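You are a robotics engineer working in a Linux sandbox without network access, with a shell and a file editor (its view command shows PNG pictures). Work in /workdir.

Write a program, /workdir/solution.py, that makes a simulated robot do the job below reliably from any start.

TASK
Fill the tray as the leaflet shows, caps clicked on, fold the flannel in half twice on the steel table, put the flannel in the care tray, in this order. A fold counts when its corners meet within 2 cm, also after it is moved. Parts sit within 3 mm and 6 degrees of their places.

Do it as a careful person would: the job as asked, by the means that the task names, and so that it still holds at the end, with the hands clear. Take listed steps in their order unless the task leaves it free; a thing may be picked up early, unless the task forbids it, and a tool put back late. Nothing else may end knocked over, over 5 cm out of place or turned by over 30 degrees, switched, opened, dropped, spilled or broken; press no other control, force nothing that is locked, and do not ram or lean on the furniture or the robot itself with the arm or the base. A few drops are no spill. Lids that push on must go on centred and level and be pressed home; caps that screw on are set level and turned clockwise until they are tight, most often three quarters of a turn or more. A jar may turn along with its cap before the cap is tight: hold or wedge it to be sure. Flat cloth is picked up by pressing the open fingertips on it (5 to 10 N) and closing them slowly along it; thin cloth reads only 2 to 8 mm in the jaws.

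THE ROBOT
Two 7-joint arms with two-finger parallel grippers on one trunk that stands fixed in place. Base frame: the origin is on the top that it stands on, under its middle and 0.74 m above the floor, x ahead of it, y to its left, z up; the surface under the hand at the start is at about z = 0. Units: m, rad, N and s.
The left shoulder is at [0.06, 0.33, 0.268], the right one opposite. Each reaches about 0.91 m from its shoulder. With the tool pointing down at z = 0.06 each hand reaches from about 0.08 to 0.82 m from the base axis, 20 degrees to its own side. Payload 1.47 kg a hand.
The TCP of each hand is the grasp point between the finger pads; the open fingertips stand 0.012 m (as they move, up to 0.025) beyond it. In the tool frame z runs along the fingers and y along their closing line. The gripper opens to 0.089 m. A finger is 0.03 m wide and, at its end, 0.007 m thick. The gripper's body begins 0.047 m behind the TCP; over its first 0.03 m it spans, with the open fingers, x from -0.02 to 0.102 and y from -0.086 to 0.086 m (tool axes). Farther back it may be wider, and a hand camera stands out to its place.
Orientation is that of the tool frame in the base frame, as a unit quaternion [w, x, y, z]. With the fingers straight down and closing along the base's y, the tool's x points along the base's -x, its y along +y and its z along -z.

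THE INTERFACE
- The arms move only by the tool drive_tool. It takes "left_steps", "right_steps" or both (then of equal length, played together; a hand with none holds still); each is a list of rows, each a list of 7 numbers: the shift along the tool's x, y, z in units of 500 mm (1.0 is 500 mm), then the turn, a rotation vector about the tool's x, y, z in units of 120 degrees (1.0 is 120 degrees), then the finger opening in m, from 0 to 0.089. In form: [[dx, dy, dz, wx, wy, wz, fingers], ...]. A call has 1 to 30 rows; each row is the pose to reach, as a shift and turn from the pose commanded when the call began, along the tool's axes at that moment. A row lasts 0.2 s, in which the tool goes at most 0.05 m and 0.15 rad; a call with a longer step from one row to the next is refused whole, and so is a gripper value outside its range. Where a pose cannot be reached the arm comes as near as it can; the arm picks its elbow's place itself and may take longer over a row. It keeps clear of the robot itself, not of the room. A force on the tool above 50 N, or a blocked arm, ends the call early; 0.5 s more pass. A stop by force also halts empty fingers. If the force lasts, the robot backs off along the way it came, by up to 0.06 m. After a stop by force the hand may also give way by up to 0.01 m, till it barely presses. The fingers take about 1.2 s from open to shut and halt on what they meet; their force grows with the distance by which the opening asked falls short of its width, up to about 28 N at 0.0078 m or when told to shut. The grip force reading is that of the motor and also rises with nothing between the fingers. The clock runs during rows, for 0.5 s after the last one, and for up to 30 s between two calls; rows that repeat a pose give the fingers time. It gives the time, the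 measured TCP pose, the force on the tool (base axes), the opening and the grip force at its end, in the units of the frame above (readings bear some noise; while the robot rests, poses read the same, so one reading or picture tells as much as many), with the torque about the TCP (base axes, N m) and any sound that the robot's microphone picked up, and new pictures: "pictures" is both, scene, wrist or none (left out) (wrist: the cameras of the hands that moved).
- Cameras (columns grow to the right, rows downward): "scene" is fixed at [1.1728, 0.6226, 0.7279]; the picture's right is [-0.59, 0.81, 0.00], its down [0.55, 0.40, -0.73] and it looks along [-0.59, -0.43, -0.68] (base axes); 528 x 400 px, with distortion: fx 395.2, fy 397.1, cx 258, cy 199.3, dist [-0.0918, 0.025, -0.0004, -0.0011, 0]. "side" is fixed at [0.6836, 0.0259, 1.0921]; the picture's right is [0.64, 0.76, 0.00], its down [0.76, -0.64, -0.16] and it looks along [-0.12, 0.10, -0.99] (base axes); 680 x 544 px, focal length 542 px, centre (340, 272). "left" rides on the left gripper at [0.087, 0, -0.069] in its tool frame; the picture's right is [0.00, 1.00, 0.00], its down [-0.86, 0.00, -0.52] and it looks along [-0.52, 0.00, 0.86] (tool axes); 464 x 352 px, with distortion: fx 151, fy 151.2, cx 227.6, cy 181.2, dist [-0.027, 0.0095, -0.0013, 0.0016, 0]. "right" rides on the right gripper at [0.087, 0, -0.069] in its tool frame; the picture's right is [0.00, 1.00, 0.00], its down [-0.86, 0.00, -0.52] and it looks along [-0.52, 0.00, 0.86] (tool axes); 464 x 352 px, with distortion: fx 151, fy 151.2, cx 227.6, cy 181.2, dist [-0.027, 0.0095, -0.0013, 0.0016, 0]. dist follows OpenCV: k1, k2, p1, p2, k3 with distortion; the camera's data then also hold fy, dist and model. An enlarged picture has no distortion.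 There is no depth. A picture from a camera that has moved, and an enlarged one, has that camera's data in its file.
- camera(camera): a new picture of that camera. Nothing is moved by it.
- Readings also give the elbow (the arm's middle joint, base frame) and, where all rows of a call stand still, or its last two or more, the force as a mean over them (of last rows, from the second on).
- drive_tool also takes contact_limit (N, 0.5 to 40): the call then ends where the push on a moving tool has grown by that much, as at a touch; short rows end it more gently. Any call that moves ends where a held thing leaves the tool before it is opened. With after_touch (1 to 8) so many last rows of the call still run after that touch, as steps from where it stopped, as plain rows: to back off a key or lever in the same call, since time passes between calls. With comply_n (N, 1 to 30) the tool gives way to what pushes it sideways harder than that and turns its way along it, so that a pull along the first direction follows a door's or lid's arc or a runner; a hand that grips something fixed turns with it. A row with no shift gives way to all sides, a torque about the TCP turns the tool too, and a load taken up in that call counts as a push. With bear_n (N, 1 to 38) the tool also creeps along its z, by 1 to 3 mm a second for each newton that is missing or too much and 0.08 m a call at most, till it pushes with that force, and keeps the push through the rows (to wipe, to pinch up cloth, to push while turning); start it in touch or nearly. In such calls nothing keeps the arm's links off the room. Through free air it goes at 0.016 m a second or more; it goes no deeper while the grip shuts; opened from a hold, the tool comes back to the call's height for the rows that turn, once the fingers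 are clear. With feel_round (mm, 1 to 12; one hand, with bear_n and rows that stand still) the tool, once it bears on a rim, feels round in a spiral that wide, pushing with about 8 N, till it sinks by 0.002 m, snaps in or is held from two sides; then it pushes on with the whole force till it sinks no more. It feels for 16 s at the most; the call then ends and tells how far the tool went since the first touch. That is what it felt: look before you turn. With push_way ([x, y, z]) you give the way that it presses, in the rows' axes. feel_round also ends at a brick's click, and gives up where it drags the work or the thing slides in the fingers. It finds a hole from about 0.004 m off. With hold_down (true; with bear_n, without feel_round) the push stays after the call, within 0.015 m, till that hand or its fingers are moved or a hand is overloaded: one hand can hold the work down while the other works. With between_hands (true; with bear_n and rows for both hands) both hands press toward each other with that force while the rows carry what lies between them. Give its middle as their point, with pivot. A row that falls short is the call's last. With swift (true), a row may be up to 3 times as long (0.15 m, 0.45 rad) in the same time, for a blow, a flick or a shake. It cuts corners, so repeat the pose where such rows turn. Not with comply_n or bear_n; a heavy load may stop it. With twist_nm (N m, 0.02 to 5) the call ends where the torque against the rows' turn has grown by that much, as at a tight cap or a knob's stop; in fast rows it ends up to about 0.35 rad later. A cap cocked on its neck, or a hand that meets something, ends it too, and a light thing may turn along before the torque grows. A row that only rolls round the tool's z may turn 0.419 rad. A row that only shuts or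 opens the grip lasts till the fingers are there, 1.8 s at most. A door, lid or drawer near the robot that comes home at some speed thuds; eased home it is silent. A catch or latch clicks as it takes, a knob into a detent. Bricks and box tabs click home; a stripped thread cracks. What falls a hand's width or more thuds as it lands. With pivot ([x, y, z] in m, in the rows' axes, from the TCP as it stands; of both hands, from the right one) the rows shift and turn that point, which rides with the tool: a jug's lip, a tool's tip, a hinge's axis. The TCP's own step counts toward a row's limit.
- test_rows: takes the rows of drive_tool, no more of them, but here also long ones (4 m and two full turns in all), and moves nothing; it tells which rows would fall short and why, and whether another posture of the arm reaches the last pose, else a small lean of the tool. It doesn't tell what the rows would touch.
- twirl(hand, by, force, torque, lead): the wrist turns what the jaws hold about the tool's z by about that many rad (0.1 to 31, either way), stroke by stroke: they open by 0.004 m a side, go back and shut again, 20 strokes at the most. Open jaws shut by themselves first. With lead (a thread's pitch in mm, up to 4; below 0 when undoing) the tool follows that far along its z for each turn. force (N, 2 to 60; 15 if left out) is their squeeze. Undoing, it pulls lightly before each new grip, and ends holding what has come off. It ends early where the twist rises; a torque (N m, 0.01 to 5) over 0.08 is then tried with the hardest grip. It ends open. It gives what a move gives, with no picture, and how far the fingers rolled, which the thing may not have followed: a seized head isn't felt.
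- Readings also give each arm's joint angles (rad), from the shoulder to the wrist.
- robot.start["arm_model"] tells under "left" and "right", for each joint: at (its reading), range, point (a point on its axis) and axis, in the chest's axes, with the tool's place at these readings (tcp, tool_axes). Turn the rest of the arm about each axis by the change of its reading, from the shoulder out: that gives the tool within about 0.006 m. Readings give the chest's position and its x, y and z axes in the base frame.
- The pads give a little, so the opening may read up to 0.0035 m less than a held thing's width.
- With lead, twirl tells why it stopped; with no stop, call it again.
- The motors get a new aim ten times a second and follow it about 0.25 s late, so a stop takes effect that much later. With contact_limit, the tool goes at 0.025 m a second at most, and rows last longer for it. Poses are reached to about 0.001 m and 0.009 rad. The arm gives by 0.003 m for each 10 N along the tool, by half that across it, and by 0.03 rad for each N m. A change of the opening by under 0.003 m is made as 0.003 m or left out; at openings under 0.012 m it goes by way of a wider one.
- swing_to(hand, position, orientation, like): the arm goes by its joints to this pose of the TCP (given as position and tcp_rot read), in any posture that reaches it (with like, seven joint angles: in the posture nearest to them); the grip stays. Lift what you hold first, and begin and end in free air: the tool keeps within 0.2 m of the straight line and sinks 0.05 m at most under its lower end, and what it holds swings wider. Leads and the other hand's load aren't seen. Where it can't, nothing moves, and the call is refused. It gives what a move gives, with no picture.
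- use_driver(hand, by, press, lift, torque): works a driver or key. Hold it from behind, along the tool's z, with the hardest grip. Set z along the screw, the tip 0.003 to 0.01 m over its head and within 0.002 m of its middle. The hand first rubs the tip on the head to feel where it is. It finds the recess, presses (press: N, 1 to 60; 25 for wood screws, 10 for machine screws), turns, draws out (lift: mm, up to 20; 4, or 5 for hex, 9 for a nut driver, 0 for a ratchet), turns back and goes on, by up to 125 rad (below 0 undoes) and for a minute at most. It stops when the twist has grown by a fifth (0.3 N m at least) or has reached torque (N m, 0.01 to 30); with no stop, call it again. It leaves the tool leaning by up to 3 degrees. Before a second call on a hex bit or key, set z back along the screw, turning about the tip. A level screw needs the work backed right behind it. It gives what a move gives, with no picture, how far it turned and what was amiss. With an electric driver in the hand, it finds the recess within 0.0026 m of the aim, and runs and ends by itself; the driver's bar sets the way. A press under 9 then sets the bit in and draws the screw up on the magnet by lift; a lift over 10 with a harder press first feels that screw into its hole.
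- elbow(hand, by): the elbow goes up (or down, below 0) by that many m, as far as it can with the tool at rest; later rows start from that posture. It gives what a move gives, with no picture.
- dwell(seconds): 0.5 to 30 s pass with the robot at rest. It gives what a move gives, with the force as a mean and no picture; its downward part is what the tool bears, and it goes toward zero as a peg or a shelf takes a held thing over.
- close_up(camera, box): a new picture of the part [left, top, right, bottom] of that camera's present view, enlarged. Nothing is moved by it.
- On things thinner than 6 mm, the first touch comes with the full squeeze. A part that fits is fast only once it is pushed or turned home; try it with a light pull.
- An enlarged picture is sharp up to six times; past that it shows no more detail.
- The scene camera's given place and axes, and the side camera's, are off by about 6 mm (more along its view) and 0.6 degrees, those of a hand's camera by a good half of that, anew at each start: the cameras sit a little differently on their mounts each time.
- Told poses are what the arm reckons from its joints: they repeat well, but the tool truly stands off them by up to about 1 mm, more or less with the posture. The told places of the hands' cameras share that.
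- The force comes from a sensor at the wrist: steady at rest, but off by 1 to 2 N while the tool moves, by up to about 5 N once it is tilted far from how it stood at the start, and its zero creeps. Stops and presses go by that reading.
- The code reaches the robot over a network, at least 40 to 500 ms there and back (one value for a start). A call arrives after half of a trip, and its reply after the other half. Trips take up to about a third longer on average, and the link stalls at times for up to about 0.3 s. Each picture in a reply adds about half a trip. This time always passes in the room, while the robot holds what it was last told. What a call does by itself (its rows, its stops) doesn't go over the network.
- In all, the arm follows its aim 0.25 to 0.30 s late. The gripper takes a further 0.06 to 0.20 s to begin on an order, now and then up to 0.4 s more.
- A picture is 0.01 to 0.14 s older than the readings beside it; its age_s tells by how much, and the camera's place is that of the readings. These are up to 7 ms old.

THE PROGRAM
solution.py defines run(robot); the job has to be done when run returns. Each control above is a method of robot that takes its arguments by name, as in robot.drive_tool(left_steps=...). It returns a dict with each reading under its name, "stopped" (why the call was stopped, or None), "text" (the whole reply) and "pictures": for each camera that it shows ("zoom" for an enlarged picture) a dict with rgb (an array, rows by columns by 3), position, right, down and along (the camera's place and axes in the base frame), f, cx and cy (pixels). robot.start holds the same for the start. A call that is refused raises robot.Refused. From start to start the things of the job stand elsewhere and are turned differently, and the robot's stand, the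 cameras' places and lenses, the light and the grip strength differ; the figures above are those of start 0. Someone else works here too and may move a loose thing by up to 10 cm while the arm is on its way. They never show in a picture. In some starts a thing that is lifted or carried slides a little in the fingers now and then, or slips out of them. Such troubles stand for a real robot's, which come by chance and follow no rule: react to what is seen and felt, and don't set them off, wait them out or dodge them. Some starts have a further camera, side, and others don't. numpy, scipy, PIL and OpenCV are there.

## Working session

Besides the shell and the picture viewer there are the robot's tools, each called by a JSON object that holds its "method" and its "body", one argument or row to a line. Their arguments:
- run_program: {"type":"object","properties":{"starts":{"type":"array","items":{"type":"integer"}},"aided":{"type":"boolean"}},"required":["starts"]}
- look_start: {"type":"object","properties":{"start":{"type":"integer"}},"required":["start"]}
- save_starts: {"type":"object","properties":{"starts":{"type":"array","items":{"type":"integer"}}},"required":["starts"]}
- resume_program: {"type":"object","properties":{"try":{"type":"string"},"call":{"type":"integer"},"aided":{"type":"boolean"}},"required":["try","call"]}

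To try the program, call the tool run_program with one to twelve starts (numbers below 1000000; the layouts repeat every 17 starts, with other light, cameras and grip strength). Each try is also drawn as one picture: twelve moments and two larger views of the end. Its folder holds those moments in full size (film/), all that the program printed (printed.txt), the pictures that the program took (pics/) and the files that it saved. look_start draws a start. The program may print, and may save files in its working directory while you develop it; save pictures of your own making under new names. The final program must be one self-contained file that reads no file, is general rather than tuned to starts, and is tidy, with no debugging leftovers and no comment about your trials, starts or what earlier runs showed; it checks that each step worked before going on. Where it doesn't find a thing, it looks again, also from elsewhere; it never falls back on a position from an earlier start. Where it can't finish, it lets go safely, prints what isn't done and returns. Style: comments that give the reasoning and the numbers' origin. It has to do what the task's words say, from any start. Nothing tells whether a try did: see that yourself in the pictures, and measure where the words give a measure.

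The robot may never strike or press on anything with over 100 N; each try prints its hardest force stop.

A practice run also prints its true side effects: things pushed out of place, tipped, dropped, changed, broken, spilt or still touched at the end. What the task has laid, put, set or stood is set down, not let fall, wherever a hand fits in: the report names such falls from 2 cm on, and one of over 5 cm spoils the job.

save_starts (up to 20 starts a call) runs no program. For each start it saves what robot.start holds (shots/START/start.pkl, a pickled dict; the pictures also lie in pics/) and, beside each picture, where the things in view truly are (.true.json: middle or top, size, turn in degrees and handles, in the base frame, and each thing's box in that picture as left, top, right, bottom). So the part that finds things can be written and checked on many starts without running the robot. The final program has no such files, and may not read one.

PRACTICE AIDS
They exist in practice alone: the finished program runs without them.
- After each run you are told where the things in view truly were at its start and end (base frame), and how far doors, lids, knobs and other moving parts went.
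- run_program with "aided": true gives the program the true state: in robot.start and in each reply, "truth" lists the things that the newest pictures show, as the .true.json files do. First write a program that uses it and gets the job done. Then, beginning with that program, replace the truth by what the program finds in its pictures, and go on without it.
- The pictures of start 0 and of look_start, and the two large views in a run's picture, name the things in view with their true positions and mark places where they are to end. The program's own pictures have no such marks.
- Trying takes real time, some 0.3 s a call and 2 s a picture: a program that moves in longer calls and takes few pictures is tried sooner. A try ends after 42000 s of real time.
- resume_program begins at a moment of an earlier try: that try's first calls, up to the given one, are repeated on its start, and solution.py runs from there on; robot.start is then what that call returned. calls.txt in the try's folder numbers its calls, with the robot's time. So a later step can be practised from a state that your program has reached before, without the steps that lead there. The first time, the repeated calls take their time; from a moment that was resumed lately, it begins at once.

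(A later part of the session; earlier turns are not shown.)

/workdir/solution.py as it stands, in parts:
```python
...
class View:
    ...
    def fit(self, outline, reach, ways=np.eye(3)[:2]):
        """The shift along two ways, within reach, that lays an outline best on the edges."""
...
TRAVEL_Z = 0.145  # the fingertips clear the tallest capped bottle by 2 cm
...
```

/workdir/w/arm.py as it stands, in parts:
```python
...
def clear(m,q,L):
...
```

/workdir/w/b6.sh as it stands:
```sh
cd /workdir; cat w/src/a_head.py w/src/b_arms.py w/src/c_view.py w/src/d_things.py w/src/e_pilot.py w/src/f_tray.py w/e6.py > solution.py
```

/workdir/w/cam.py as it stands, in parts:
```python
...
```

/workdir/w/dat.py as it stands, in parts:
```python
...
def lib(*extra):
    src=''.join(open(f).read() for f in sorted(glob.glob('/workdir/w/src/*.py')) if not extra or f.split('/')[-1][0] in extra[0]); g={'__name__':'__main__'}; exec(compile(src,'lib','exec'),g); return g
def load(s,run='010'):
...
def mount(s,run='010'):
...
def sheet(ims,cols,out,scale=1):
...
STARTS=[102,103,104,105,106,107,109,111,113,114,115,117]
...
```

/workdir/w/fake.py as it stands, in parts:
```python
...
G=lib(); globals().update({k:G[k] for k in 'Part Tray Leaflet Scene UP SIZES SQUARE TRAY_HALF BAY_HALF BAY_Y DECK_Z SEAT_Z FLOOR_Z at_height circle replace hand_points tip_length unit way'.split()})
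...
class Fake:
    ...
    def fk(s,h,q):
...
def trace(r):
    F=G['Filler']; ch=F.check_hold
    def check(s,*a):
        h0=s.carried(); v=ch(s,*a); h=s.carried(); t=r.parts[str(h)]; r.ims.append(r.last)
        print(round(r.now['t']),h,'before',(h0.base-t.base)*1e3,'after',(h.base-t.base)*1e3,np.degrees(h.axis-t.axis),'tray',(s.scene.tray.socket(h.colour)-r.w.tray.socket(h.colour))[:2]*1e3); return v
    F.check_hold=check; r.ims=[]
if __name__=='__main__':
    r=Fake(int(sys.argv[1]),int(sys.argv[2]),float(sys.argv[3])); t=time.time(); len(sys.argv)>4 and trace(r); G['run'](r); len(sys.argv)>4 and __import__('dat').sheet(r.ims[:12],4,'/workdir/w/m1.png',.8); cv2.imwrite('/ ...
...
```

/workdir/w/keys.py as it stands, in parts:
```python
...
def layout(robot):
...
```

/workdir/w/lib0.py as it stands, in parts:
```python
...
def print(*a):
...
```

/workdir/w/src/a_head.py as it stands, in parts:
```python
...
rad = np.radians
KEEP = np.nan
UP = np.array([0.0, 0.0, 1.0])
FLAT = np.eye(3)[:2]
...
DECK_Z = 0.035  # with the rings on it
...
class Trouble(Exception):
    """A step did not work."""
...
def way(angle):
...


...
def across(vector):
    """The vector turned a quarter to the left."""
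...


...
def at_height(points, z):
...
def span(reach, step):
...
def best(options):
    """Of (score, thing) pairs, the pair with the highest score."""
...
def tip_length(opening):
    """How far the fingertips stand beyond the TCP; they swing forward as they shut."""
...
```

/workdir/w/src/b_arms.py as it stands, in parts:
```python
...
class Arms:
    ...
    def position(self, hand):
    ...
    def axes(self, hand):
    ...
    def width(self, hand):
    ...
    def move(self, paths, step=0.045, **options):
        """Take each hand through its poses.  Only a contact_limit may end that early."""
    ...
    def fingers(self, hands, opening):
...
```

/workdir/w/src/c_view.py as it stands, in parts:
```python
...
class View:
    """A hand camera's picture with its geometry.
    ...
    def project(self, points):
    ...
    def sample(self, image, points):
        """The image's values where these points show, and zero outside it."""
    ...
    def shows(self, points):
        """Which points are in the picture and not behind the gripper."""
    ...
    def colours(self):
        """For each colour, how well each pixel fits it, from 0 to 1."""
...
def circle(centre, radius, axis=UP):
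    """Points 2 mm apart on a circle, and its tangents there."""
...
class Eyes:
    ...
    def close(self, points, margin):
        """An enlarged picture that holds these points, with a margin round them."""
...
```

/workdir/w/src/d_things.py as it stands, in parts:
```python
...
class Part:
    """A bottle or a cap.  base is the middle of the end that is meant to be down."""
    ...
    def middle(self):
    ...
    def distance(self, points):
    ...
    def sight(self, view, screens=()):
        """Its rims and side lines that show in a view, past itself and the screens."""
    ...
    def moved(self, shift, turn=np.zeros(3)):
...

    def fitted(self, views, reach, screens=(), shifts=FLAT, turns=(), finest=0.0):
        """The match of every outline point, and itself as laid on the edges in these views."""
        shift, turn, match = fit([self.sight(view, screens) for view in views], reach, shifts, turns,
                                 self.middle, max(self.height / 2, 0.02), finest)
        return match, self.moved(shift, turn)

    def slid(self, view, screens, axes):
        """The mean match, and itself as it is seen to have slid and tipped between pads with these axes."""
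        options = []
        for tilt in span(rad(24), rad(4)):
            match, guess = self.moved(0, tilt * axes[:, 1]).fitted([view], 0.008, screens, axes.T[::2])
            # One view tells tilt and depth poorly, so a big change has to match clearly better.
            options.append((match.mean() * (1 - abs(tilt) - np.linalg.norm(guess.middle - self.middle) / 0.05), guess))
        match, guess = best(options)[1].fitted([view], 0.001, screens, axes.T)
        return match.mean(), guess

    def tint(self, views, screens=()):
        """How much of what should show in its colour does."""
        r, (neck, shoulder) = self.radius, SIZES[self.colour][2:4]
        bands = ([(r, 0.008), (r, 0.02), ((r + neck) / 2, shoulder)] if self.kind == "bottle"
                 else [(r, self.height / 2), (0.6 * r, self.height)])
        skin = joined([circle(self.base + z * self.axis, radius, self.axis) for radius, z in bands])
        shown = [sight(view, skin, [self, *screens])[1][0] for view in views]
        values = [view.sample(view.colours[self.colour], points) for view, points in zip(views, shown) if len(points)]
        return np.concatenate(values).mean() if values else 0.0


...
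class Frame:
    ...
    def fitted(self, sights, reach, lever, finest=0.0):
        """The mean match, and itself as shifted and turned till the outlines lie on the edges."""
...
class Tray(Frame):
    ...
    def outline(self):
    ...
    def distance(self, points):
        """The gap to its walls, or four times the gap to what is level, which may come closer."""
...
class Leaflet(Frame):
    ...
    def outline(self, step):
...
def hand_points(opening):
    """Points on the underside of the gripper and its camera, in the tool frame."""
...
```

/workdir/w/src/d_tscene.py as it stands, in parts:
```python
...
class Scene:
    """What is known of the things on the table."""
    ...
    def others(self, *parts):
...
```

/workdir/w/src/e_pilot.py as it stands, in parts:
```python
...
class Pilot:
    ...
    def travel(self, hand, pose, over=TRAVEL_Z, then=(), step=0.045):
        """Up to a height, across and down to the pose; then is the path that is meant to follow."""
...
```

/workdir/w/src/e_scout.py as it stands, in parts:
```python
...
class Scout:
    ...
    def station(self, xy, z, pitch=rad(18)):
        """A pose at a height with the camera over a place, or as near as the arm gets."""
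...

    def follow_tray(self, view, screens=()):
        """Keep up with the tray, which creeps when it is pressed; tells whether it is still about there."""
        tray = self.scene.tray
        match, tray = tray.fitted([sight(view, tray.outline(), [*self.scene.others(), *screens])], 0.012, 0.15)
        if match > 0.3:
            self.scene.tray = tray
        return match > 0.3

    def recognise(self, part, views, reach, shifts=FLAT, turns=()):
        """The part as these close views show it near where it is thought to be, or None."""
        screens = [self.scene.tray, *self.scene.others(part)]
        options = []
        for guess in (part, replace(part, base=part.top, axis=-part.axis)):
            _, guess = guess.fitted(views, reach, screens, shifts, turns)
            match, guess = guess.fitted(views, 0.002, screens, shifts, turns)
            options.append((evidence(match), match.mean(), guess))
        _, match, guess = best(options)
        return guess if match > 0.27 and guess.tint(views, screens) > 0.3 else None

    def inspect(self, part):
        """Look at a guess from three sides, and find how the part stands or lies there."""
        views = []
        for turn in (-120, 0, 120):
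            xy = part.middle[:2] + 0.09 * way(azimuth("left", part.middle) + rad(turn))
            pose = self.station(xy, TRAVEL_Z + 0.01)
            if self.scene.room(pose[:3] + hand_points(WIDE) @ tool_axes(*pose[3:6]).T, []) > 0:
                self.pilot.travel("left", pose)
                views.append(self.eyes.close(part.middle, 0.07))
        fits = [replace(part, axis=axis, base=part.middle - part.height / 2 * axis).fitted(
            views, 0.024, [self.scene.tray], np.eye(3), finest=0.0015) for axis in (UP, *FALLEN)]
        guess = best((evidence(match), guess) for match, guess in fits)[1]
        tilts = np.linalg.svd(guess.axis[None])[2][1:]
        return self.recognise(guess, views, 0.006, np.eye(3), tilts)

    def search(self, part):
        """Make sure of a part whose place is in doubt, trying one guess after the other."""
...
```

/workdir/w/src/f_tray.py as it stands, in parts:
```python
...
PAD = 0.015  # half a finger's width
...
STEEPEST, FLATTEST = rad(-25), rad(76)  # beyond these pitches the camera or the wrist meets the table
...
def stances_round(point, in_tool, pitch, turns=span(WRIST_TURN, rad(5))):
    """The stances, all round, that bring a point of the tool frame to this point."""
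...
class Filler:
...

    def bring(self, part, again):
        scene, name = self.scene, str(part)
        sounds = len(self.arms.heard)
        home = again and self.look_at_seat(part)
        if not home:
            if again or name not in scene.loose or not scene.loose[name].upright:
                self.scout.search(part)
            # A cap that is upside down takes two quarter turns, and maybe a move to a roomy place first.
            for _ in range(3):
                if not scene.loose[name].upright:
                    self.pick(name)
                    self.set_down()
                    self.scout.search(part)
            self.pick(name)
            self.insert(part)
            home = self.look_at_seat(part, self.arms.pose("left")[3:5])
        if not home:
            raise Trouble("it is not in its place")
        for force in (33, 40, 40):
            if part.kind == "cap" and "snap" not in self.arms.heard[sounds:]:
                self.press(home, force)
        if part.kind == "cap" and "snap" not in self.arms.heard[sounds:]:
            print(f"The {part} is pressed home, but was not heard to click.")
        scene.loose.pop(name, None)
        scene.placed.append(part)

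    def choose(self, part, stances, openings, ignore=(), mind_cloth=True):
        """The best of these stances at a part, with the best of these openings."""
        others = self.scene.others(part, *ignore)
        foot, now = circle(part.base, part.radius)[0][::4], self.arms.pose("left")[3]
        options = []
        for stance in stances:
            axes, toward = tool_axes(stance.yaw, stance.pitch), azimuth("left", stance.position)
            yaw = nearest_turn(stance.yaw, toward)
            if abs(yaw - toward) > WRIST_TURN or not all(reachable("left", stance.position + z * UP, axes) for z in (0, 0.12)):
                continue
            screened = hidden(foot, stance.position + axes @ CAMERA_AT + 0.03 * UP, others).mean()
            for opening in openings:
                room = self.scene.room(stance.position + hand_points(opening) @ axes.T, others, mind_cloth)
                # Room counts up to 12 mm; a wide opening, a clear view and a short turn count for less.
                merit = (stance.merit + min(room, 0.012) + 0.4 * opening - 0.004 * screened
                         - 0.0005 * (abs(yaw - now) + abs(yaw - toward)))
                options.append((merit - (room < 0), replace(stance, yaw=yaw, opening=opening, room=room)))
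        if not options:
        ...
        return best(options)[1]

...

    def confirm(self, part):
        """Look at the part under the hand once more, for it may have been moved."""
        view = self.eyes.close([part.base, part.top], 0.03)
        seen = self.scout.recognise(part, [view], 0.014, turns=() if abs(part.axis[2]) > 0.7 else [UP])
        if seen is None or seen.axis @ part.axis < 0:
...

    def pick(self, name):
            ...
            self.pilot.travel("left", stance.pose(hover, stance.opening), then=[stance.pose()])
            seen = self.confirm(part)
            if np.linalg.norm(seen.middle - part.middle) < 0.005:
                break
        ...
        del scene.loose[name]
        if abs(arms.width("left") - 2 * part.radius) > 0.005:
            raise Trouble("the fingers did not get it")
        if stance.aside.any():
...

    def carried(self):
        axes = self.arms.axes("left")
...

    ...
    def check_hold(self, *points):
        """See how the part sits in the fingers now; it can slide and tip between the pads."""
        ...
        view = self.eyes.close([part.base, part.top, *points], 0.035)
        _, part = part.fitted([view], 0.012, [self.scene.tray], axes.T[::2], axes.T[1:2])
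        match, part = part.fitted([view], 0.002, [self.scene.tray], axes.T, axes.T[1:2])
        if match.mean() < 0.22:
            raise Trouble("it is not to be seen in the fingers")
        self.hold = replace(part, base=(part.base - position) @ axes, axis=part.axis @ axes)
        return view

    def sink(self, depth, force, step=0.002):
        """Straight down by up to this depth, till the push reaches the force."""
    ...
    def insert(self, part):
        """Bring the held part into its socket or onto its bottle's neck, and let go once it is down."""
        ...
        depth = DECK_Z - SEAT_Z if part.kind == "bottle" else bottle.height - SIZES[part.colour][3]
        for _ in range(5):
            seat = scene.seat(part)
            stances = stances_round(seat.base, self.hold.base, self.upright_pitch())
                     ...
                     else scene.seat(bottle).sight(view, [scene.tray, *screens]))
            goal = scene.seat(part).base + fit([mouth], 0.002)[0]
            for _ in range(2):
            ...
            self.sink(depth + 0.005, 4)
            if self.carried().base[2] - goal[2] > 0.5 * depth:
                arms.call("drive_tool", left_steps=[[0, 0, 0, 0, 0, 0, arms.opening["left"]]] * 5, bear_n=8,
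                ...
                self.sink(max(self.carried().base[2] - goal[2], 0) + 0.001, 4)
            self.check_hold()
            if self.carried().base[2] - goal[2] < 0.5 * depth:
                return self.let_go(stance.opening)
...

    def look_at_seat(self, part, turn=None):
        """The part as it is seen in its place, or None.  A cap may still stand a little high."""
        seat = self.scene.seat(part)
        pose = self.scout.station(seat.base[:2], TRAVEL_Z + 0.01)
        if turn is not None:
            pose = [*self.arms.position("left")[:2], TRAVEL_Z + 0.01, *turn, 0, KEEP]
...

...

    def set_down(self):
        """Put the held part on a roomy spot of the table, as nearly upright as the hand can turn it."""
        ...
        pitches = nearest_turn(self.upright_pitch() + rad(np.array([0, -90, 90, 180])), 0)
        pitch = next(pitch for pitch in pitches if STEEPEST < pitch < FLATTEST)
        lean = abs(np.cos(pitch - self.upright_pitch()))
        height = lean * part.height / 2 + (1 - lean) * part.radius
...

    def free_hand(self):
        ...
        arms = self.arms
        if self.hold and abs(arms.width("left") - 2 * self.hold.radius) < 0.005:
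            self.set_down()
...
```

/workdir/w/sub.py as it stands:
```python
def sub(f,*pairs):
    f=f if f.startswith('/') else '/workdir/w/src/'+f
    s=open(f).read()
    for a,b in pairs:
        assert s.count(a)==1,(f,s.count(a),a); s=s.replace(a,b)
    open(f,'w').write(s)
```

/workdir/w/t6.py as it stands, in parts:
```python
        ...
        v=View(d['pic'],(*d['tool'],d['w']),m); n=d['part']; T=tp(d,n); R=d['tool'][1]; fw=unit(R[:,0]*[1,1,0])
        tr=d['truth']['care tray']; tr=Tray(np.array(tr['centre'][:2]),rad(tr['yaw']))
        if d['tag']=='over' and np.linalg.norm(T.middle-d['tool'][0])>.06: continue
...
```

```bash
cd /workdir/w; python3 - <<'E'
from sub import sub
import re
s=open('src/d_things.py').read(); a=s.index('    def slid('); b=s.index('    def tint(')
open('src/d_things.py','w').write(s[:a]+'''    def slid(self, view, reach, screens, axes):
        """The mean match, and itself as it is seen to have slid and tipped between pads with these axes."""
        options = []
        for tilt in span(rad(24), rad(4)):
            _, guess = self.moved(0, tilt * axes[:, 1]).fitted([view], reach, screens, axes.T[::2])
            match, guess = guess.fitted([view], 0.001, screens, axes.T)
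            # One view tells tilt and depth poorly, so a big change has to match clearly better.
            trust = 1 - 0.3 * abs(tilt) - np.linalg.norm(guess.middle - self.middle) / 0.1
            options.append((trust * match.mean(), match.mean(), guess))
        return best(options)[1:]

'''+s[b:])
s=open('src/e_scout.py').read(); a=s.index('    def follow_tray('); b=s.index('    def recognise(')
open('src/e_scout.py','w').write(s[:a]+'''    def follow_tray(self, view, screens=()):
        """Keep up with the tray, which creeps when it is pressed; tells whether it is still about there."""
        scene = self.scene
        screens = [*scene.others(), *screens]
        for reach in (0.007, 0.015):
            sights = [scene.seat(part).sight(view, [scene.tray, *screens]) for part in scene.placed]
            match, tray = scene.tray.fitted([sight(view, scene.tray.outline(), screens), *sights], reach, 0.2)
            if match > 0.3:
                scene.tray = tray
                return True
            view = self.eyes.close(at_height(scene.tray.xy, DECK_Z), 0.18)
        return False

'''+s[b:])
sub('f_tray.py',('''        _, part = part.fitted([view], 0.012, [self.scene.tray], axes.T[::2], axes.T[1:2])
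        match, part = part.fitted([view], 0.002, [self.scene.tray], axes.T, axes.T[1:2])
        if match.mean() < 0.22:
            raise Trouble("it is not to be seen in the fingers")
        self.hold = replace(part, base=(part.base - position) @ axes, axis=part.axis @ axes)
''','''        match, seen = part.slid(view, 0.006, [self.scene.tray], axes)
        if match < 0.32:
            match, seen = best([(match, seen), part.slid(view, 0.016, [self.scene.tray], axes)])
        if match < 0.24 or not self.holding():
            raise Trouble("it is not to be seen in the fingers")
        self.hold = replace(seen, base=(seen.base - position) @ axes, axis=seen.axis @ axes)
'''),
('''    def carried(self):''','''    def holding(self):
        return self.hold is not None and abs(self.arms.width("left") - 2 * self.hold.radius) < 0.005

    def carried(self):'''),
('''        if abs(arms.width("left") - 2 * part.radius) > 0.005:
''','''        if not self.holding():
'''),
('''        if self.hold and abs(arms.width("left") - 2 * self.hold.radius) < 0.005:''','''        if self.holding():'''),
('''            goal = scene.seat(part).base + fit([mouth], 0.002)[0]''','''            goal = scene.seat(part).base + fit([mouth], 0.003)[0]'''),
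('''        for _ in range(5):
            seat''','''        # A cap that is on its neck rests 3 mm high till it is pressed.
        slack = depth / 2 if part.kind == "bottle" else 0.0048
        for _ in range(4):
            seat'''),
('''goal[2] > 0.5 * depth:''','goal[2] > slack:'),
('''            self.check_hold()
            if self.carried().base[2] - goal[2] < 0.5 * depth:''','''            if self.carried().base[2] - goal[2] < slack:'''),
('''        pose = self.scout.station(seat.base[:2], TRAVEL_Z + 0.01)
''','''        # From straight above, a ring would pass for a bottle's shoulder.
        pose = self.scout.station(seat.base[:2] + 0.09 * across(way(self.scene.tray.yaw)), TRAVEL_Z + 0.01)
'''))
E
cat > t7.py <<'E'
from dat import *
import collections,time
g=lib('abcd'); globals().update({k:v for k,v in g.items() if k!='__name__'})
rng=np.random.default_rng(0); S=collections.defaultdict(list)
def tp(d,n): p=Part(*KEY[n]); return replace(p,base=np.array(d['truth'][n]['centre'])-p.height/2*UP)
for s in STARTS:
    D=load(s); m=mount(s)-[0,0,.001,0,0,0]
    for d in D:
        if d['tag'] not in('after',): continue
        v=View(d['pic'],(*d['tool'],d['w']),m); sc=Scene()
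        tr=d['truth']['care tray']; sc.tray=tr=Tray(np.array(tr['centre'][:2]),rad(tr['yaw'])); oth=[tp(d,o) for o in KEY if d['truth'][o]['tilt']<10]
        placed=[str(p) for p in oth if np.linalg.norm(sc.seat(p).base-p.base)<.006]
        for o in KEY:
            seat=sc.seat(tp(d,o)); mine=o==d['part']
            if not mine and (str(seat) in placed or np.linalg.norm((seat.base-d['tool'][0])[:2])>.055): continue
            scr=[tr]+[p for p in oth if p.colour!=seat.colour]
            q,p=seat.fitted([v],.004,scr,np.eye(3)); q1,p1=seat.fitted([v],.003,scr); O=[]
            for dz in (0,.003) if seat.kind=='cap' else (0,):
                q1,p1=seat.moved(dz*UP).fitted([v],.003,scr); q1,p1=p1.fitted([v],.001,scr,np.eye(3)); O.append((q1.mean(),p1))
            q1,p1=best(O)
            S[seat.kind,seat.colour=='white',str(seat) in placed].append([q.mean(),q1,p1.tint([v],scr),1000*(p1.base-tp(d,o).base)[2]*(str(seat) in placed)])
for k in sorted(S,key=str): A=np.array(S[k]); print(k,len(A),'min',A.min(0),'mean',A.mean(0),'max',A.max(0))
E
python3 t7.py
```

```text
('bottle', False, False) 41 min [0.08 0.06 0.   0.  ] mean [0.24 0.23 0.3  0.  ] max [0.66 0.51 1.   0.  ]
('bottle', False, True) 45 min [0.47 0.47 0.88 0.  ] mean [0.52 0.52 0.97 0.93] max [0.58 0.58 1.   1.52]
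('bottle', True, False) 11 min [0.4  0.44 0.44 0.  ] mean [0.46 0.48 0.58 0.  ] max [0.55 0.56 0.73 0.  ]
('bottle', True, True) 12 min [0.4  0.4  0.49 0.17] mean [0.44 0.44 0.65 0.43] max [0.47 0.47 0.81 1.18]
('cap', False, False) 155 min [0. 0. 0. 0.] mean [0.24 0.22 0.23 0.  ] max [0.63 0.59 0.68 0.  ]
('cap', False, True) 41 min [ 0.31  0.31  0.82 -1.34] mean [0.42 0.42 0.92 0.04] max [0.54 0.54 1.   2.12]
('cap', True, False) 45 min [0.21 0.12 0.12 0.  ] mean [0.35 0.28 0.53 0.  ] max [0.69 0.69 0.91 0.  ]
('cap', True, True) 12 min [0.52 0.52 0.51 0.1 ] mean [0.54 0.54 0.68 0.73] max [0.57 0.56 0.85 1.55]
```

```bash
cd /workdir/w; python3 - <<'E'
s=open('t7.py').read()
s=s.replace("O.append((q1.mean(),p1))","O.append((q1.sum()/len(seat.sight(v,scr)[1][0].tolist()+[0]),p1))").replace("            scr=[tr]","            if not v.shows(np.array([seat.top])).all(): continue\n            scr=[tr]")
s=s.replace("for k in sorted","""            if str(seat) not in placed and q1>.3 and p1.tint([v],scr)>.3 and len(ims)<8:
                im=v.rgb.copy(); [cv2.circle(im,tuple(u.astype(int)),1,(255,0,255),-1) for u in v.project(p1.sight(v,scr)[1][0])]; ims.append(im); print(s,seat,q1,len(q))
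sheet(ims,4,'m1.png',.8)
for k in sorted""").replace("rng=","ims=[]; rng=")
open('t7.py','w').write(s)
E
python3 t7.py
```

```text
102 white bottle 0.3959138 121
102 yellow bottle 0.38487035 98
103 white bottle 0.43740472 118
103 white cap 0.32421833 54
103 yellow cap 0.30952564 76
104 yellow cap 0.39542338 91
105 white bottle 0.37319735 125
105 white cap 0.301829 104
('bottle', False, False) 31 min [0.08 0.06 0.   0.  ] mean [0.22 0.19 0.32 0.  ] max [0.43 0.38 1.   0.  ]
('bottle', False, True) 45 min [0.47 0.47 0.88 0.  ] mean [0.52 0.52 0.97 0.93] max [0.58 0.57 1.   1.52]
('bottle', True, False) 11 min [0.4  0.37 0.44 0.  ] mean [0.46 0.43 0.58 0.  ] max [0.55 0.53 0.73 0.  ]
('bottle', True, True) 12 min [0.4  0.4  0.49 0.17] mean [0.44 0.43 0.65 0.43] max [0.47 0.46 0.81 1.18]
('cap', False, False) 142 min [0.05 0.03 0.   0.  ] mean [0.24 0.21 0.24 0.  ] max [0.45 0.4  0.6  0.  ]
('cap', False, True) 41 min [ 0.31  0.31  0.82 -1.34] mean [0.42 0.41 0.92 0.04] max [0.54 0.53 1.   2.12]
('cap', True, False) 43 min [0.21 0.13 0.12 0.  ] mean [0.35 0.25 0.52 0.  ] max [0.69 0.59 0.91 0.  ]
('cap', True, True) 12 min [0.52 0.51 0.51 0.1 ] mean [0.54 0.54 0.68 0.73] max [0.57 0.56 0.85 1.55]
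```

View /workdir/w/m1.png

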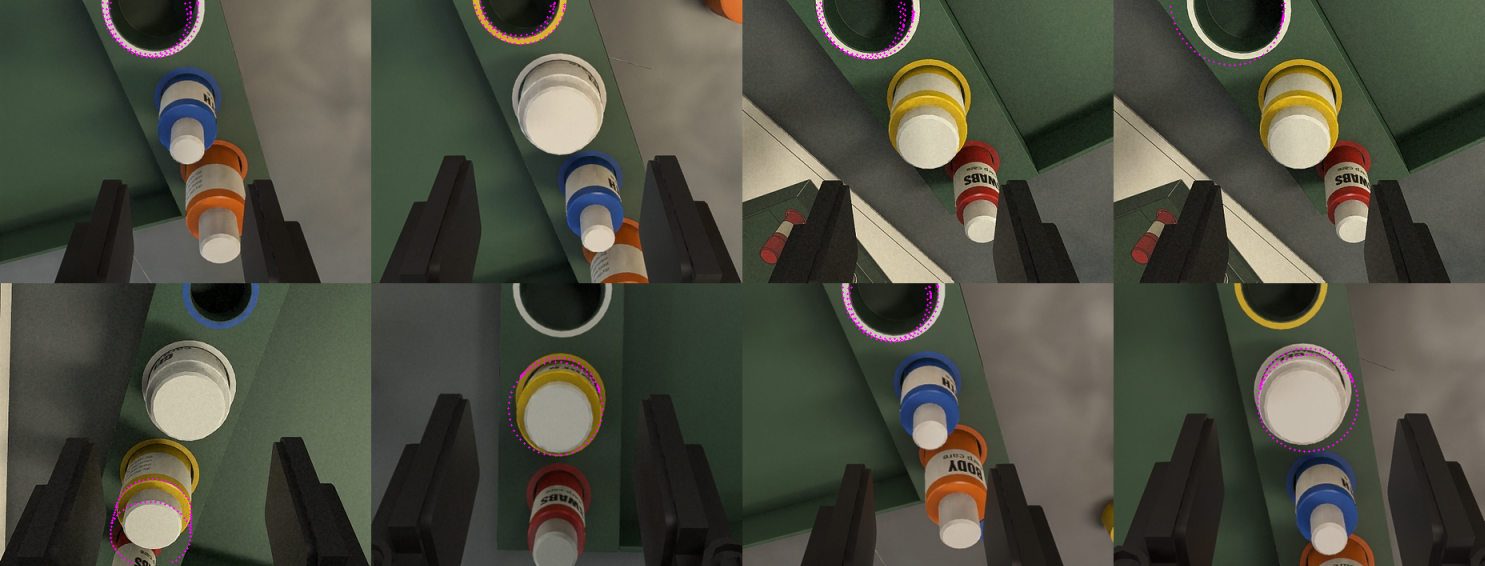

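```bash
cd /workdir/w; python3 - <<'E'
from sub import sub
s=open('src/f_tray.py').read(); a=s.index('    def bring('); b=s.index('    def choose(')
s=s[:a]+'''    def bring(self, part, again):
        scene, name = self.scene, str(part)
        self.arms.heard.clear()
        if not (again and self.is_home(part)):
            if again or name not in scene.loose or not scene.loose[name].upright:
                self.scout.search(part)
            # A cap that is upside down takes two quarter turns, and maybe a move to a roomy place first.
            for _ in range(4):
                if not scene.loose[name].upright:
                    self.pick(name)
                    self.set_down()
                    self.scout.search(part)
            if not scene.loose[name].upright:
                raise Trouble("it will not stand up")
            self.pick(name)
            self.insert(part)
            if not self.is_home(part, self.arms.pose("left")[3:5]):
                raise Trouble("it is not in its place")
        scene.loose.pop(name, None)
        scene.placed.append(part)

'''+s[b:]
a=s.index('    def look_at_seat('); b=s.index('    def set_down(')
s=s[:a]+'''    def is_home(self, part, turn=None):
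        """Whether the part is seen in its place and, if it is a cap, is or gets clicked on."""
        scene = self.scene
        seat = scene.seat(part)
        # From straight above, a ring would pass for a bottle's shoulder.
        pose = self.scout.station(seat.base[:2] + 0.09 * across(way(scene.tray.yaw)), TRAVEL_Z + 0.01)
        if turn is not None:
            pose = [*self.arms.position("left")[:2], TRAVEL_Z + 0.01, *turn, 0, KEEP]
        self.pilot.travel("left", pose)
        view = self.eyes.close(seat.middle, 0.09)
        self.scout.follow_tray(view, [seat])
        screens = [scene.tray, *scene.others(part, Part(part.colour, "bottle"))]
        match, seen = scene.seat(part).fitted([view], 0.004, screens, np.eye(3))
        top = view.sample(view.colours[part.colour if part.kind == "cap" else "white"], circle(seen.top, 0.004)[0])
        if match.mean() < 0.28 or min(seen.tint([view], screens), top.mean()) < 0.3:
            return False
        return part.kind == "bottle" or "snap" in self.arms.heard or self.press(scene.seat(part))

    def press(self, cap):
        """Press a cap home with the shut fingertips, for between the pads it would only slide."""
        arms = self.arms
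        stances = [stance for pitch in rad([0, 10, 20]) for stance in
                   stances_round(cap.top, np.array([-PAD * (pitch > 0), 0, tip_length(0)]), pitch)]
        stance = self.choose(cap, stances, [0.0], [Part(cap.colour, "bottle")], mind_cloth=False)
        arms.fingers(["left"], 0)
        self.pilot.travel("left", stance.pose(0.008 * UP))
        for force in (33, 40, 40, 0):
            self.sink(0.02, 3)
            proud = arms.position("left")[2] - stance.position[2]
            # A bare neck is 8 mm lower than a cap.  The arm gives by 12 mm under 40 N.
            if proud > -0.004 and force:
                self.sink(0.02, force)
            arms.move({"left": [stance.pose(0.008 * UP)]}, step=0.02)
            if proud < -0.004 or "snap" in arms.heard:
                return proud > -0.004
        if proud > 0.002:
            raise Trouble("it does not click")
        return True

'''+s[b:]
open('src/f_tray.py','w').write(s)
E
cat > fk.sh <<'E'
# usage: fk.sh PDROP layout...
p=$1; shift; printf "%s\n" "$@" | xargs -P2 -I{} sh -c "OMP_NUM_THREADS=1 timeout 500 python3 /workdir/w/fake.py {} {} $p > /tmp/fk_{}.txt 2>&1"; for k in "$@"; do uniq /tmp/fk_$k.txt | tail -${N:-12} | cut -c1-170; done
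E
sed -i 's/;print(.   feel.,d\*1000)//; s/; print(.   feel.,d\*1000)//' fake.py; bash fk.sh 0 0 1 2 3 4 5 6 7 8 9 10 11 12 13 14 15 16
```

```text
END ['0', '0', '0'] robot s 292 pics 55 real 29 off [] snapped 5
END ['1', '1', '0'] robot s 306 pics 55 real 30 off [] snapped 5
END ['2', '2', '0'] robot s 325 pics 79 real 40 off [] snapped 5
END ['3', '3', '0'] robot s 310 pics 55 real 32 off [] snapped 5
END ['4', '4', '0'] robot s 295 pics 55 real 28 off [] snapped 5
Traceback (most recent call last):
  File "/workdir/w/fake.py", line 126, in <module>
    r=Fake(int(sys.argv[1]),int(sys.argv[2]),float(sys.argv[3])); t=time.time(); len(sys.argv)>4 and trace(r); G['run'](r); len(sys.argv)>4 and __import__('dat').sheet(r.
  File "/workdir/w/fake.py", line 12, in __init__
    s.w=Scene(); s.w.tray=Tray(np.array(T['care tray']['centre'][:2]),np.radians(T['care tray']['yaw'])); L=T['leaflet']; y=np.radians(L['yaw'])
                                        ~^^^^^^^^^^^^^
KeyError: 'care tray'
END ['6', '6', '0'] robot s 306 pics 55 real 27 off [] snapped 5
END ['7', '7', '0'] robot s 298 pics 55 real 27 off [] snapped 5
END ['8', '8', '0'] robot s 291 pics 55 real 27 off [] snapped 5
END ['9', '9', '0'] robot s 289 pics 56 real 31 off [] snapped 5
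END ['10', '10', '0'] robot s 298 pics 55 real 30 off [] snapped 5
END ['11', '11', '0'] robot s 305 pics 55 real 29 off [] snapped 5
END ['12', '12', '0'] robot s 301 pics 55 real 29 off [] snapped 5
END ['13', '13', '0'] robot s 314 pics 55 real 27 off [] snapped 5
END ['14', '14', '0'] robot s 301 pics 55 real 27 off [] snapped 5
END ['15', '15', '0'] robot s 302 pics 55 real 27 off [] snapped 5
END ['16', '16', '0'] robot s 301 pics 55 real 26 off [] snapped 5
```

```bash
cd /workdir/w; N=14 bash fk.sh 0.015 0 1 2 3 4 6
```

```text
   DROP blue bottle [0.62 0.48 0.01] [ 0.1 -1.   0. ]
Setback with the blue bottle: it is not to be seen in the fingers
   DROP yellow bottle [0.57 0.32 0.02] [-0.6  0.8  0. ]
Setback with the yellow bottle: it is not to be seen in the fingers
   LIMIT left [ 0.5 -0.5  0.2  3.  -0.1  0.   0.2] 186
END ['0', '0', '0.015'] robot s 448 pics 101 real 82 off [] snapped 5
   DROP blue bottle [0.57 0.37 0.02] [-0.6 -0.8  0. ]
Setback with the blue bottle: it is not to be seen in the fingers
END ['1', '1', '0.015'] robot s 373 pics 78 real 49 off [] snapped 5
   DROP orange bottle [0.53 0.51 0.01] [0.6 0.8 0. ]
Setback with the orange bottle: it is not to be seen in the fingers
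Setback with the orange bottle: there is no room for the hand
Stopped: the orange bottle could not be placed
END ['2', '2', '0.015'] robot s 262 pics 106 real 82 off ['orange bottle', 'orange cap', 'blue cap', 'white cap', 'yellow cap', 'red cap'] snapped 0
   DROP red bottle [0.69 0.4  0.01] [ 0.6 -0.8  0. ]
Setback with the red bottle: it is not to be seen in the fingers
   DROP orange cap [0.53 0.11 0.01] [-0. -0. -1.]
Setback with the orange cap: it is not to be seen in the fingers
Setback with the orange cap: it is not as it was seen
Stopped: the orange cap could not be placed
END ['3', '3', '0.015'] robot s 493 pics 137 real 73 off ['orange cap'] snapped 4
   DROP blue cap [0.6  0.23 0.02] [0. 0. 1.]
Setback with the blue cap: it is not to be seen in the fingers
   DROP blue cap [0.53 0.27 0.02] [ 0.3 -0.9  0. ]
Setback with the blue cap: it is not to be seen in the fingers
Setback with the blue cap: it will not stand up
Stopped: the blue cap could not be placed
END ['4', '4', '0.015'] robot s 711 pics 193 real 91 off ['blue cap'] snapped 4
END ['6', '6', '0.015'] robot s 306 pics 55 real 24 off [] snapped 5
```

```bash
cd /workdir/w; python3 - <<'E'
from sub import sub
sub('/workdir/w/fake.py',("    F.check_hold=check; r.ims=[]\n","""    r.ims=[]; S=G['Scout']; rec=S.recognise; sd=F.set_down
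    def recog(s,part,views,reach,*a,**k):
        o=rec(s,part,views,reach,*a,**k); t=r.parts[str(part)]
        if r.drops and (not t.upright or not part.upright): print('  rec',len(views),part,'true',t.axis.round(1),'guess',part.axis.round(1),(part.middle-t.middle)*1e3,'->',o and (o.axis.round(1),(o.middle-t.middle)*1e3)); r.ims.append(r.last)
        return o
    def setd(s): sd(s); print('  set down, pitch',np.degrees(s.arms.pose('left')[4]).round())
    S.recognise=recog; F.set_down=setd
"""))
E
for k in 3 4; do python3 fake.py $k $k 0.015 t 2>&1 | cut -c1-220 | head -22; done
```

```text
   DROP red bottle [0.69 0.4  0.01] [ 0.6 -0.8  0. ]
Setback with the red bottle: it is not to be seen in the fingers
  rec 3 red bottle true [ 0.6 -0.8  0. ] guess [ 0.8 -0.6  0. ] [-1.9  -1.32  0.  ] -> (array([ 0.6, -0.8,  0. ]), array([ 0.01, -0.04, -0.06]))
  rec 1 red bottle true [ 0.6 -0.8  0. ] guess [ 0.6 -0.8  0. ] [ 0.01 -0.04 -0.06] -> (array([ 0.6, -0.8,  0. ]), array([ 0.08, -0.11, -0.06]))
  rec 1 red bottle true [ 0.6 -0.8  0. ] guess [ 0.6 -0.8  0. ] [ 0.08 -0.11 -0.06] -> (array([ 0.6, -0.8,  0. ]), array([ 0.08, -0.18, -0.06]))
  set down, pitch 75.0
   DROP orange cap [0.53 0.11 0.01] [-0. -0. -1.]
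Setback with the orange cap: it is not to be seen in the fingers
  rec 3 orange cap true [-0. -0. -1.] guess [ 0.  0. -1.] [ 0.18 -0.47  0.  ] -> (array([ 0.,  0., -1.]), array([-0.01, -0.  ,  0.75]))
  rec 1 orange cap true [-0. -0. -1.] guess [ 0.  0. -1.] [-0.01 -0.    0.75] -> (array([ 0.,  0., -1.]), array([ 0.03, -0.04,  0.75]))
  rec 1 orange cap true [-0. -0. -1.] guess [ 0.  0. -1.] [ 0.03 -0.04  0.75] -> (array([-0.,  0.,  1.]), array([-0.15, -1.64,  0.75]))
Setback with the orange cap: it is not as it was seen
  rec 3 orange cap true [-0. -0. -1.] guess [ 0.  0. -1.] [ 0.18 -0.47  1.  ] -> (array([ 0.,  0., -1.]), array([-0.01, -0.  ,  0.72]))
  rec 1 orange cap true [-0. -0. -1.] guess [ 0.  0. -1.] [-0.01 -0.    0.72] -> (array([ 0.,  0., -1.]), array([-0.01, -0.  ,  0.72]))
  rec 1 orange cap true [-0. -0. -1.] guess [ 0.  0. -1.] [-0.01 -0.    0.72] -> (array([0., 0., 1.]), array([-0.19, -1.61,  0.72]))
Setback with the orange cap: it is not as it was seen
  rec 3 orange cap true [-0. -0. -1.] guess [ 0.  0. -1.] [ 0.18 -0.47  1.  ] -> (array([ 0.,  0., -1.]), array([-0.01, -0.  ,  0.72]))
  rec 1 orange cap true [-0. -0. -1.] guess [ 0.  0. -1.] [-0.01 -0.    0.72] -> (array([ 0.,  0., -1.]), array([-0.01,  0.04,  0.72]))
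  rec 1 orange cap true [-0. -0. -1.] guess [ 0.  0. -1.] [-0.01  0.04  0.72] -> (array([0., 0., 1.]), array([-0.19, -1.61,  0.72]))
Setback with the orange cap: it is not as it was seen
  rec 3 orange cap true [-0. -0. -1.] guess [ 0.  0. -1.] [ 0.18 -0.47  1.  ] -> (array([ 0.,  0., -1.]), array([-0.01, -0.  ,  0.72]))
  rec 1 orange cap true [-0. -0. -1.] guess [ 0.  0. -1.] [-0.01 -0.    0.72] -> (array([ 0.,  0., -1.]), array([-0.01, -0.  ,  0.72]))
   DROP blue cap [0.6  0.23 0.02] [0. 0. 1.]
Setback with the blue cap: it is not to be seen in the fingers
   DROP blue cap [0.53 0.27 0.02] [ 0.3 -0.9  0. ]
Setback with the blue cap: it is not to be seen in the fingers
  rec 3 blue cap true [ 0.3 -0.9  0. ] guess [ 0.2 -1.   0. ] [-0.17  0.52  1.  ] -> (array([ 0.3, -0.9,  0.1]), array([-0.17,  0.14,  0.44]))
  rec 1 blue cap true [ 0.3 -0.9  0. ] guess [ 0.3 -0.9  0.1] [-0.17  0.14  0.44] -> (array([ 0.3, -0.9,  0.1]), array([-0.1 ,  0.36,  0.44]))
  rec 1 blue cap true [ 0.3 -0.9  0. ] guess [ 0.3 -0.9  0.1] [-0.1   0.36  0.44] -> (array([ 0.3, -0.9,  0.1]), array([-0.09,  0.36,  0.44]))
  set down, pitch 16.0
  rec 3 blue cap true [-0.5 -0.9  0. ] guess [-0.5 -0.9  0. ] [0.28 0.65 0.09] -> (array([-0.5, -0.9,  0. ]), array([0.06, 0.11, 0.15]))
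  rec 1 blue cap true [-0.5 -0.9  0. ] guess [-0.5 -0.9  0. ] [0.06 0.11 0.15] -> (array([-0.5, -0.9,  0. ]), array([-0.08, -0.1 ,  0.15]))
  rec 1 blue cap true [-0.5 -0.9  0. ] guess [-0.5 -0.9  0. ] [-0.08 -0.1   0.15] -> (array([-0.5, -0.9,  0. ]), array([-0.2 , -0.33,  0.15]))
  set down, pitch -12.0
  rec 3 blue cap true [-0.5 -0.9  0. ] guess [-0.5 -0.9  0. ] [-0.17  0.56  0.83] -> (array([-0.5, -0.9,  0. ]), array([0.02, 0.12, 0.33]))
  rec 1 blue cap true [-0.5 -0.9  0. ] guess [-0.5 -0.9  0. ] [0.02 0.12 0.33] -> (array([-0.5, -0.9,  0. ]), array([-0.12, -0.2 ,  0.33]))
  rec 1 blue cap true [-0.5 -0.9  0. ] guess [-0.5 -0.9  0. ] [-0.12 -0.2   0.33] -> (array([-0.5, -0.9,  0. ]), array([-0.42, -0.67,  0.33]))
  set down, pitch -13.0
  rec 3 blue cap true [-0.5 -0.9  0. ] guess [-0.5 -0.9  0. ] [-0.24  0.55  0.8 ] -> (array([-0.5, -0.9,  0. ]), array([0.04, 0.21, 0.27]))
  rec 1 blue cap true [-0.5 -0.9  0. ] guess [-0.5 -0.9  0. ] [0.04 0.21 0.27] -> (array([-0.5, -0.9,  0. ]), array([-0.14, -0.23,  0.27]))
  rec 1 blue cap true [-0.5 -0.9  0. ] guess [-0.5 -0.9  0. ] [-0.14 -0.23  0.27] -> (array([-0.5, -0.9,  0. ]), array([-0.28, -0.6 ,  0.27]))
  set down, pitch -13.0
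  rec 3 blue cap true [-0.5 -0.9  0. ] guess [-0.5 -0.9  0. ] [-0.22  0.58  0.81] -> (array([-0.5, -0.9,  0. ]), array([-0.  ,  0.24,  0.4 ]))
Setback with the blue cap: it will not stand up
```

```bash
cd /workdir/w; python3 - <<'E'
from sub import sub
sub('e_scout.py',('''    def recognise(self, part, views, reach, shifts=FLAT, turns=()):
        """The part as these close views show it near where it is thought to be, or None."""
        screens = [self.scene.tray, *self.scene.others(part)]
        options = []
        for guess in (part, replace(part, base=part.top, axis=-part.axis)):
''','''    def recognise(self, guesses, views, reach, shifts=FLAT, turns=()):
        """A part as these close views show it near one of the guesses, or None."""
        screens = [self.scene.tray, *self.scene.others(*guesses)]
        options = []
        for guess in guesses:
'''),('return self.recognise(guess, views, 0.006, np.eye(3), tilts)','return self.recognise([guess, guess.flipped()], views, 0.006, np.eye(3), tilts)'))
sub('d_things.py',('''    def fitted(self, views''','''    def flipped(self):
        return replace(self, base=self.top, axis=-self.axis)

    def fitted(self, views'''))
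sub('f_tray.py',('''    def confirm(self, part):
        """Look at the part under the hand once more, for it may have been moved."""
''','''    def confirm(self, part, *rivals):
        """Look at the part under the hand once more, for it may have been moved."""
'''),('self.scout.recognise(part, [view]','self.scout.recognise([part, *rivals], [view]'),('seen = self.confirm(part)\n','seen = self.confirm(part, part.flipped())\n'),
('''        pitch = next(pitch for pitch in pitches if STEEPEST < pitch < FLATTEST)
''','''        # A part that is let go at a lean of 8 degrees rights itself.
        pitch = next(np.clip(pitch, STEEPEST, FLATTEST) for pitch in pitches if STEEPEST < pitch < FLATTEST + rad(8))
'''))
sub('/workdir/w/fake.py',("o=rec(s,part,views,reach,*a,**k); t=","o=rec(s,part,views,reach,*a,**k); part=part[0]; t="),("    S.recognise=recog;","""    ch_=F.choose
    def choose(s,part,*a,**k):
        st=ch_(s,part,*a,**k)
        if st.room<-.003:
            H=st.position+hand_points(st.opening)@G['tool_axes'](st.yaw,st.pitch).T; print('  room',np.degrees([st.yaw,st.pitch]),st.room,'z',H[:,2].min(),'tray',s.scene.tray.distance(H).min(),'leaf',s.scene.leaflet.distance(H).min(),{str(o):o.distance(H).min().round(3) for o in s.scene.others(part) if o.distance(H).min()<.01})
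        return st
    F.choose=choose; S.recognise=recog;"""))
E
python3 fake.py 2 2 0.015 t 2>&1 | cut -c1-220 | head -6;  N=10 bash fk.sh 0.015 3 4 7 8 9 10 11 12
```

```text
   DROP orange bottle [0.53 0.51 0.01] [0.6 0.8 0. ]
Setback with the orange bottle: it is not to be seen in the fingers
  rec 2 orange bottle true [0.6 0.8 0. ] guess [0.5 0.9 0. ] [ 0.68 -0.46  0.  ] -> (array([0.6, 0.8, 0. ]), array([ 0.09,  0.13, -0.03]))
  room [ 53.95 -15.  ] -0.018444544637406794 z 0.003644064037145931 tray 0.09975577881512265 leaf 0.0015554553625931242 {}
Setback with the orange bottle: there is no room for the hand
  rec 2 orange bottle true [0.6 0.8 0. ] guess [0.5 0.9 0. ] [ 0.68 -0.46  0.  ] -> (array([0.6, 0.8, 0. ]), array([ 0.09,  0.13, -0.03]))
   DROP red bottle [0.69 0.4  0.01] [ 0.6 -0.8  0. ]
Setback with the red bottle: it is not to be seen in the fingers
   DROP orange cap [0.53 0.11 0.01] [-0. -0. -1.]
Setback with the orange cap: it is not to be seen in the fingers
END ['3', '3', '0.015'] robot s 488 pics 108 real 52 off [] snapped 5
   DROP blue cap [0.6  0.23 0.02] [0. 0. 1.]
Setback with the blue cap: it is not to be seen in the fingers
   DROP blue cap [0.53 0.27 0.02] [ 0.3 -0.9  0. ]
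Setback with the blue cap: it is not to be seen in the fingers
   touched table
Setback with the blue cap: it is not to be seen
Stopped: the blue cap could not be placed
END ['4', '4', '0.015'] robot s 522 pics 186 real 66 off ['blue cap'] snapped 4
END ['7', '7', '0.015'] robot s 298 pics 55 real 20 off [] snapped 5
   DROP yellow bottle [0.57 0.38 0.02] [0.4 0.9 0. ]
Setback with the yellow bottle: it is not to be seen in the fingers
END ['8', '8', '0.015'] robot s 365 pics 78 real 41 off [] snapped 5
   DROP blue bottle [0.52 0.36 0.02] [0. 1. 0.]
Setback with the blue bottle: it is not to be seen in the fingers
   DROP white bottle [0.65 0.25 0.02] [ 0.9 -0.4  0. ]
Setback with the white bottle: it is not to be seen in the fingers
   DROP red bottle [0.76 0.4  0.01] [-0.3 -0.9  0. ]
Setback with the red bottle: it is not to be seen in the fingers
Setback with the red bottle: it is not to be seen
Stopped: the red bottle could not be placed
END ['9', '9', '0.015'] robot s 476 pics 215 real 118 off ['red bottle', 'orange cap', 'blue cap', 'white cap', 'yellow cap', 'red cap'] snapped 0
   DROP red bottle [0.69 0.41 0.01] [-0.1  1.   0. ]
Setback with the red bottle: it is not to be seen in the fingers
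   DROP red bottle [ 0.32 -0.13  0.01] [0. 1. 0.]
Setback with the red bottle: it is not to be seen in the fingers
   DROP orange cap [0.48 0.15 0.01] [0.4 0.9 0. ]
Setback with the orange cap: it is not to be seen in the fingers
END ['10', '10', '0.015'] robot s 565 pics 138 real 65 off [] snapped 5
   DROP red cap [0.63 0.33 0.02] [ 0. -1.  0.]
Setback with the red cap: it is not to be seen in the fingers
Setback with the red cap: there is no room for the hand
Stopped: the red cap could not be placed
END ['11', '11', '0.015'] robot s 384 pics 106 real 39 off ['red cap'] snapped 4
END ['12', '12', '0.015'] robot s 301 pics 55 real 19 off [] snapped 5
```

```bash
cd /workdir/w; python3 - <<'E'
from sub import sub
sub('/workdir/w/fake.py',("if r.drops and (not t.upright or not part.upright):","if r.drops and (o is None or len(views)>1):"),("    F.choose=choose;","""    so=S.sort_out
    def sort(s,v):
        so(s,v)
        for n,t in r.parts.items():
            if n not in map(str,s.scene.placed) and (n not in s.scene.loose or np.linalg.norm(s.scene.loose[n].middle-t.middle)>.02): print('  sort: missed',n,t.middle.round(2),n in s.scene.loose,[round(float(q),2) for q,o in s.options if str(o)==n and np.linalg.norm(o.middle-t.middle)<.02 and q>0][:5],sorted([round(float(q),2) for q,o in s.options if str(o)==n])[-3:]); r.ims+=[x.rgb for x in v[:9:3]]
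    S.sort_out=sort; F.choose=choose;"""))
E
(python3 fake.py 4 4 0.015 t 2>&1 | cut -c1-220 | head -14) ; python3 fake.py 9 9 0.015 t 2>&1 | cut -c1-220 | sed -n 9,20p
```

```text
   DROP blue cap [0.6  0.23 0.02] [0. 0. 1.]
Setback with the blue cap: it is not to be seen in the fingers
  rec 3 blue cap true [0. 0. 1.] guess [0. 0. 1.] [ 0.25 -0.19  0.  ] -> (array([0., 0., 1.]), array([-0.03, -0.  , -0.16]))
   DROP blue cap [0.53 0.27 0.02] [ 0.3 -0.9  0. ]
Setback with the blue cap: it is not to be seen in the fingers
  rec 3 blue cap true [ 0.3 -0.9  0. ] guess [ 0.2 -1.   0. ] [-0.17  0.52  1.  ] -> (array([ 0.3, -0.9,  0.1]), array([-0.17,  0.14,  0.44]))
  set down, pitch 16.0
  rec 3 blue cap true [-0.5 -0.9  0. ] guess [-0.5 -0.9  0. ] [0.28 0.65 0.09] -> (array([-0.5, -0.9,  0. ]), array([0.06, 0.11, 0.15]))
   touched table
  set down, pitch 76.0
  rec 0 blue cap true [0. 0. 1.] guess [0. 0. 1.] [-0.31  0.7   2.75] -> None
  rec 3 blue cap true [0. 0. 1.] guess [1. 0. 0.] [  47.5 -350.4   24. ] -> None
  sort: missed blue cap [0.47 0.6  0.01] False [] [0.18, 0.18, 0.2]
  sort: missed blue cap [0.47 0.6  0.01] False [] [0.19, 0.26, 0.27]
  rec 3 blue bottle true [0. 0. 1.] guess [0. 0. 1.] [-0.35 -0.2   0.81] -> (array([ 0., -0.,  1.]), array([ 0.02, -0.01,  0.34]))
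  rec 3 white bottle true [ 0.9 -0.4  0. ] guess [ 0.9 -0.3  0. ] [-0.22 -0.72  1.  ] -> (array([ 0.9, -0.5,  0. ]), array([ 0.15, -0.06, -0.09]))
  set down, pitch 74.0
  rec 3 white bottle true [0. 0. 1.] guess [0. 0. 1.] [-0.12 -0.07  0.87] -> (array([0., 0., 1.]), array([-0.02, -0.07,  0.53]))
  rec 3 red bottle true [-0.3 -0.9  0. ] guess [-0.2 -1.   0. ] [-0.93 -0.23  0.  ] -> (array([-0.3, -0.9,  0. ]), array([ 0.04, -0.01, -0.03]))
  set down, pitch 75.0
  rec 0 red bottle true [0. 0. 1.] guess [0. 0. 1.] [-0.25  0.23  0.33] -> None
  rec 3 red bottle true [0. 0. 1.] guess [ 0.  0. -1.] [ 361.23 -218.94  -43.  ] -> None
  sort: missed red bottle [0.42 0.61 0.04] False [] [0.1, 0.1, 0.14]
  sort: missed red bottle [0.42 0.61 0.04] False [] [0.2, 0.22, 0.22]
Setback with the red bottle: it is not to be seen
  sort: missed red bottle [0.42 0.61 0.04] False [] [0.2, 0.22, 0.22]
```

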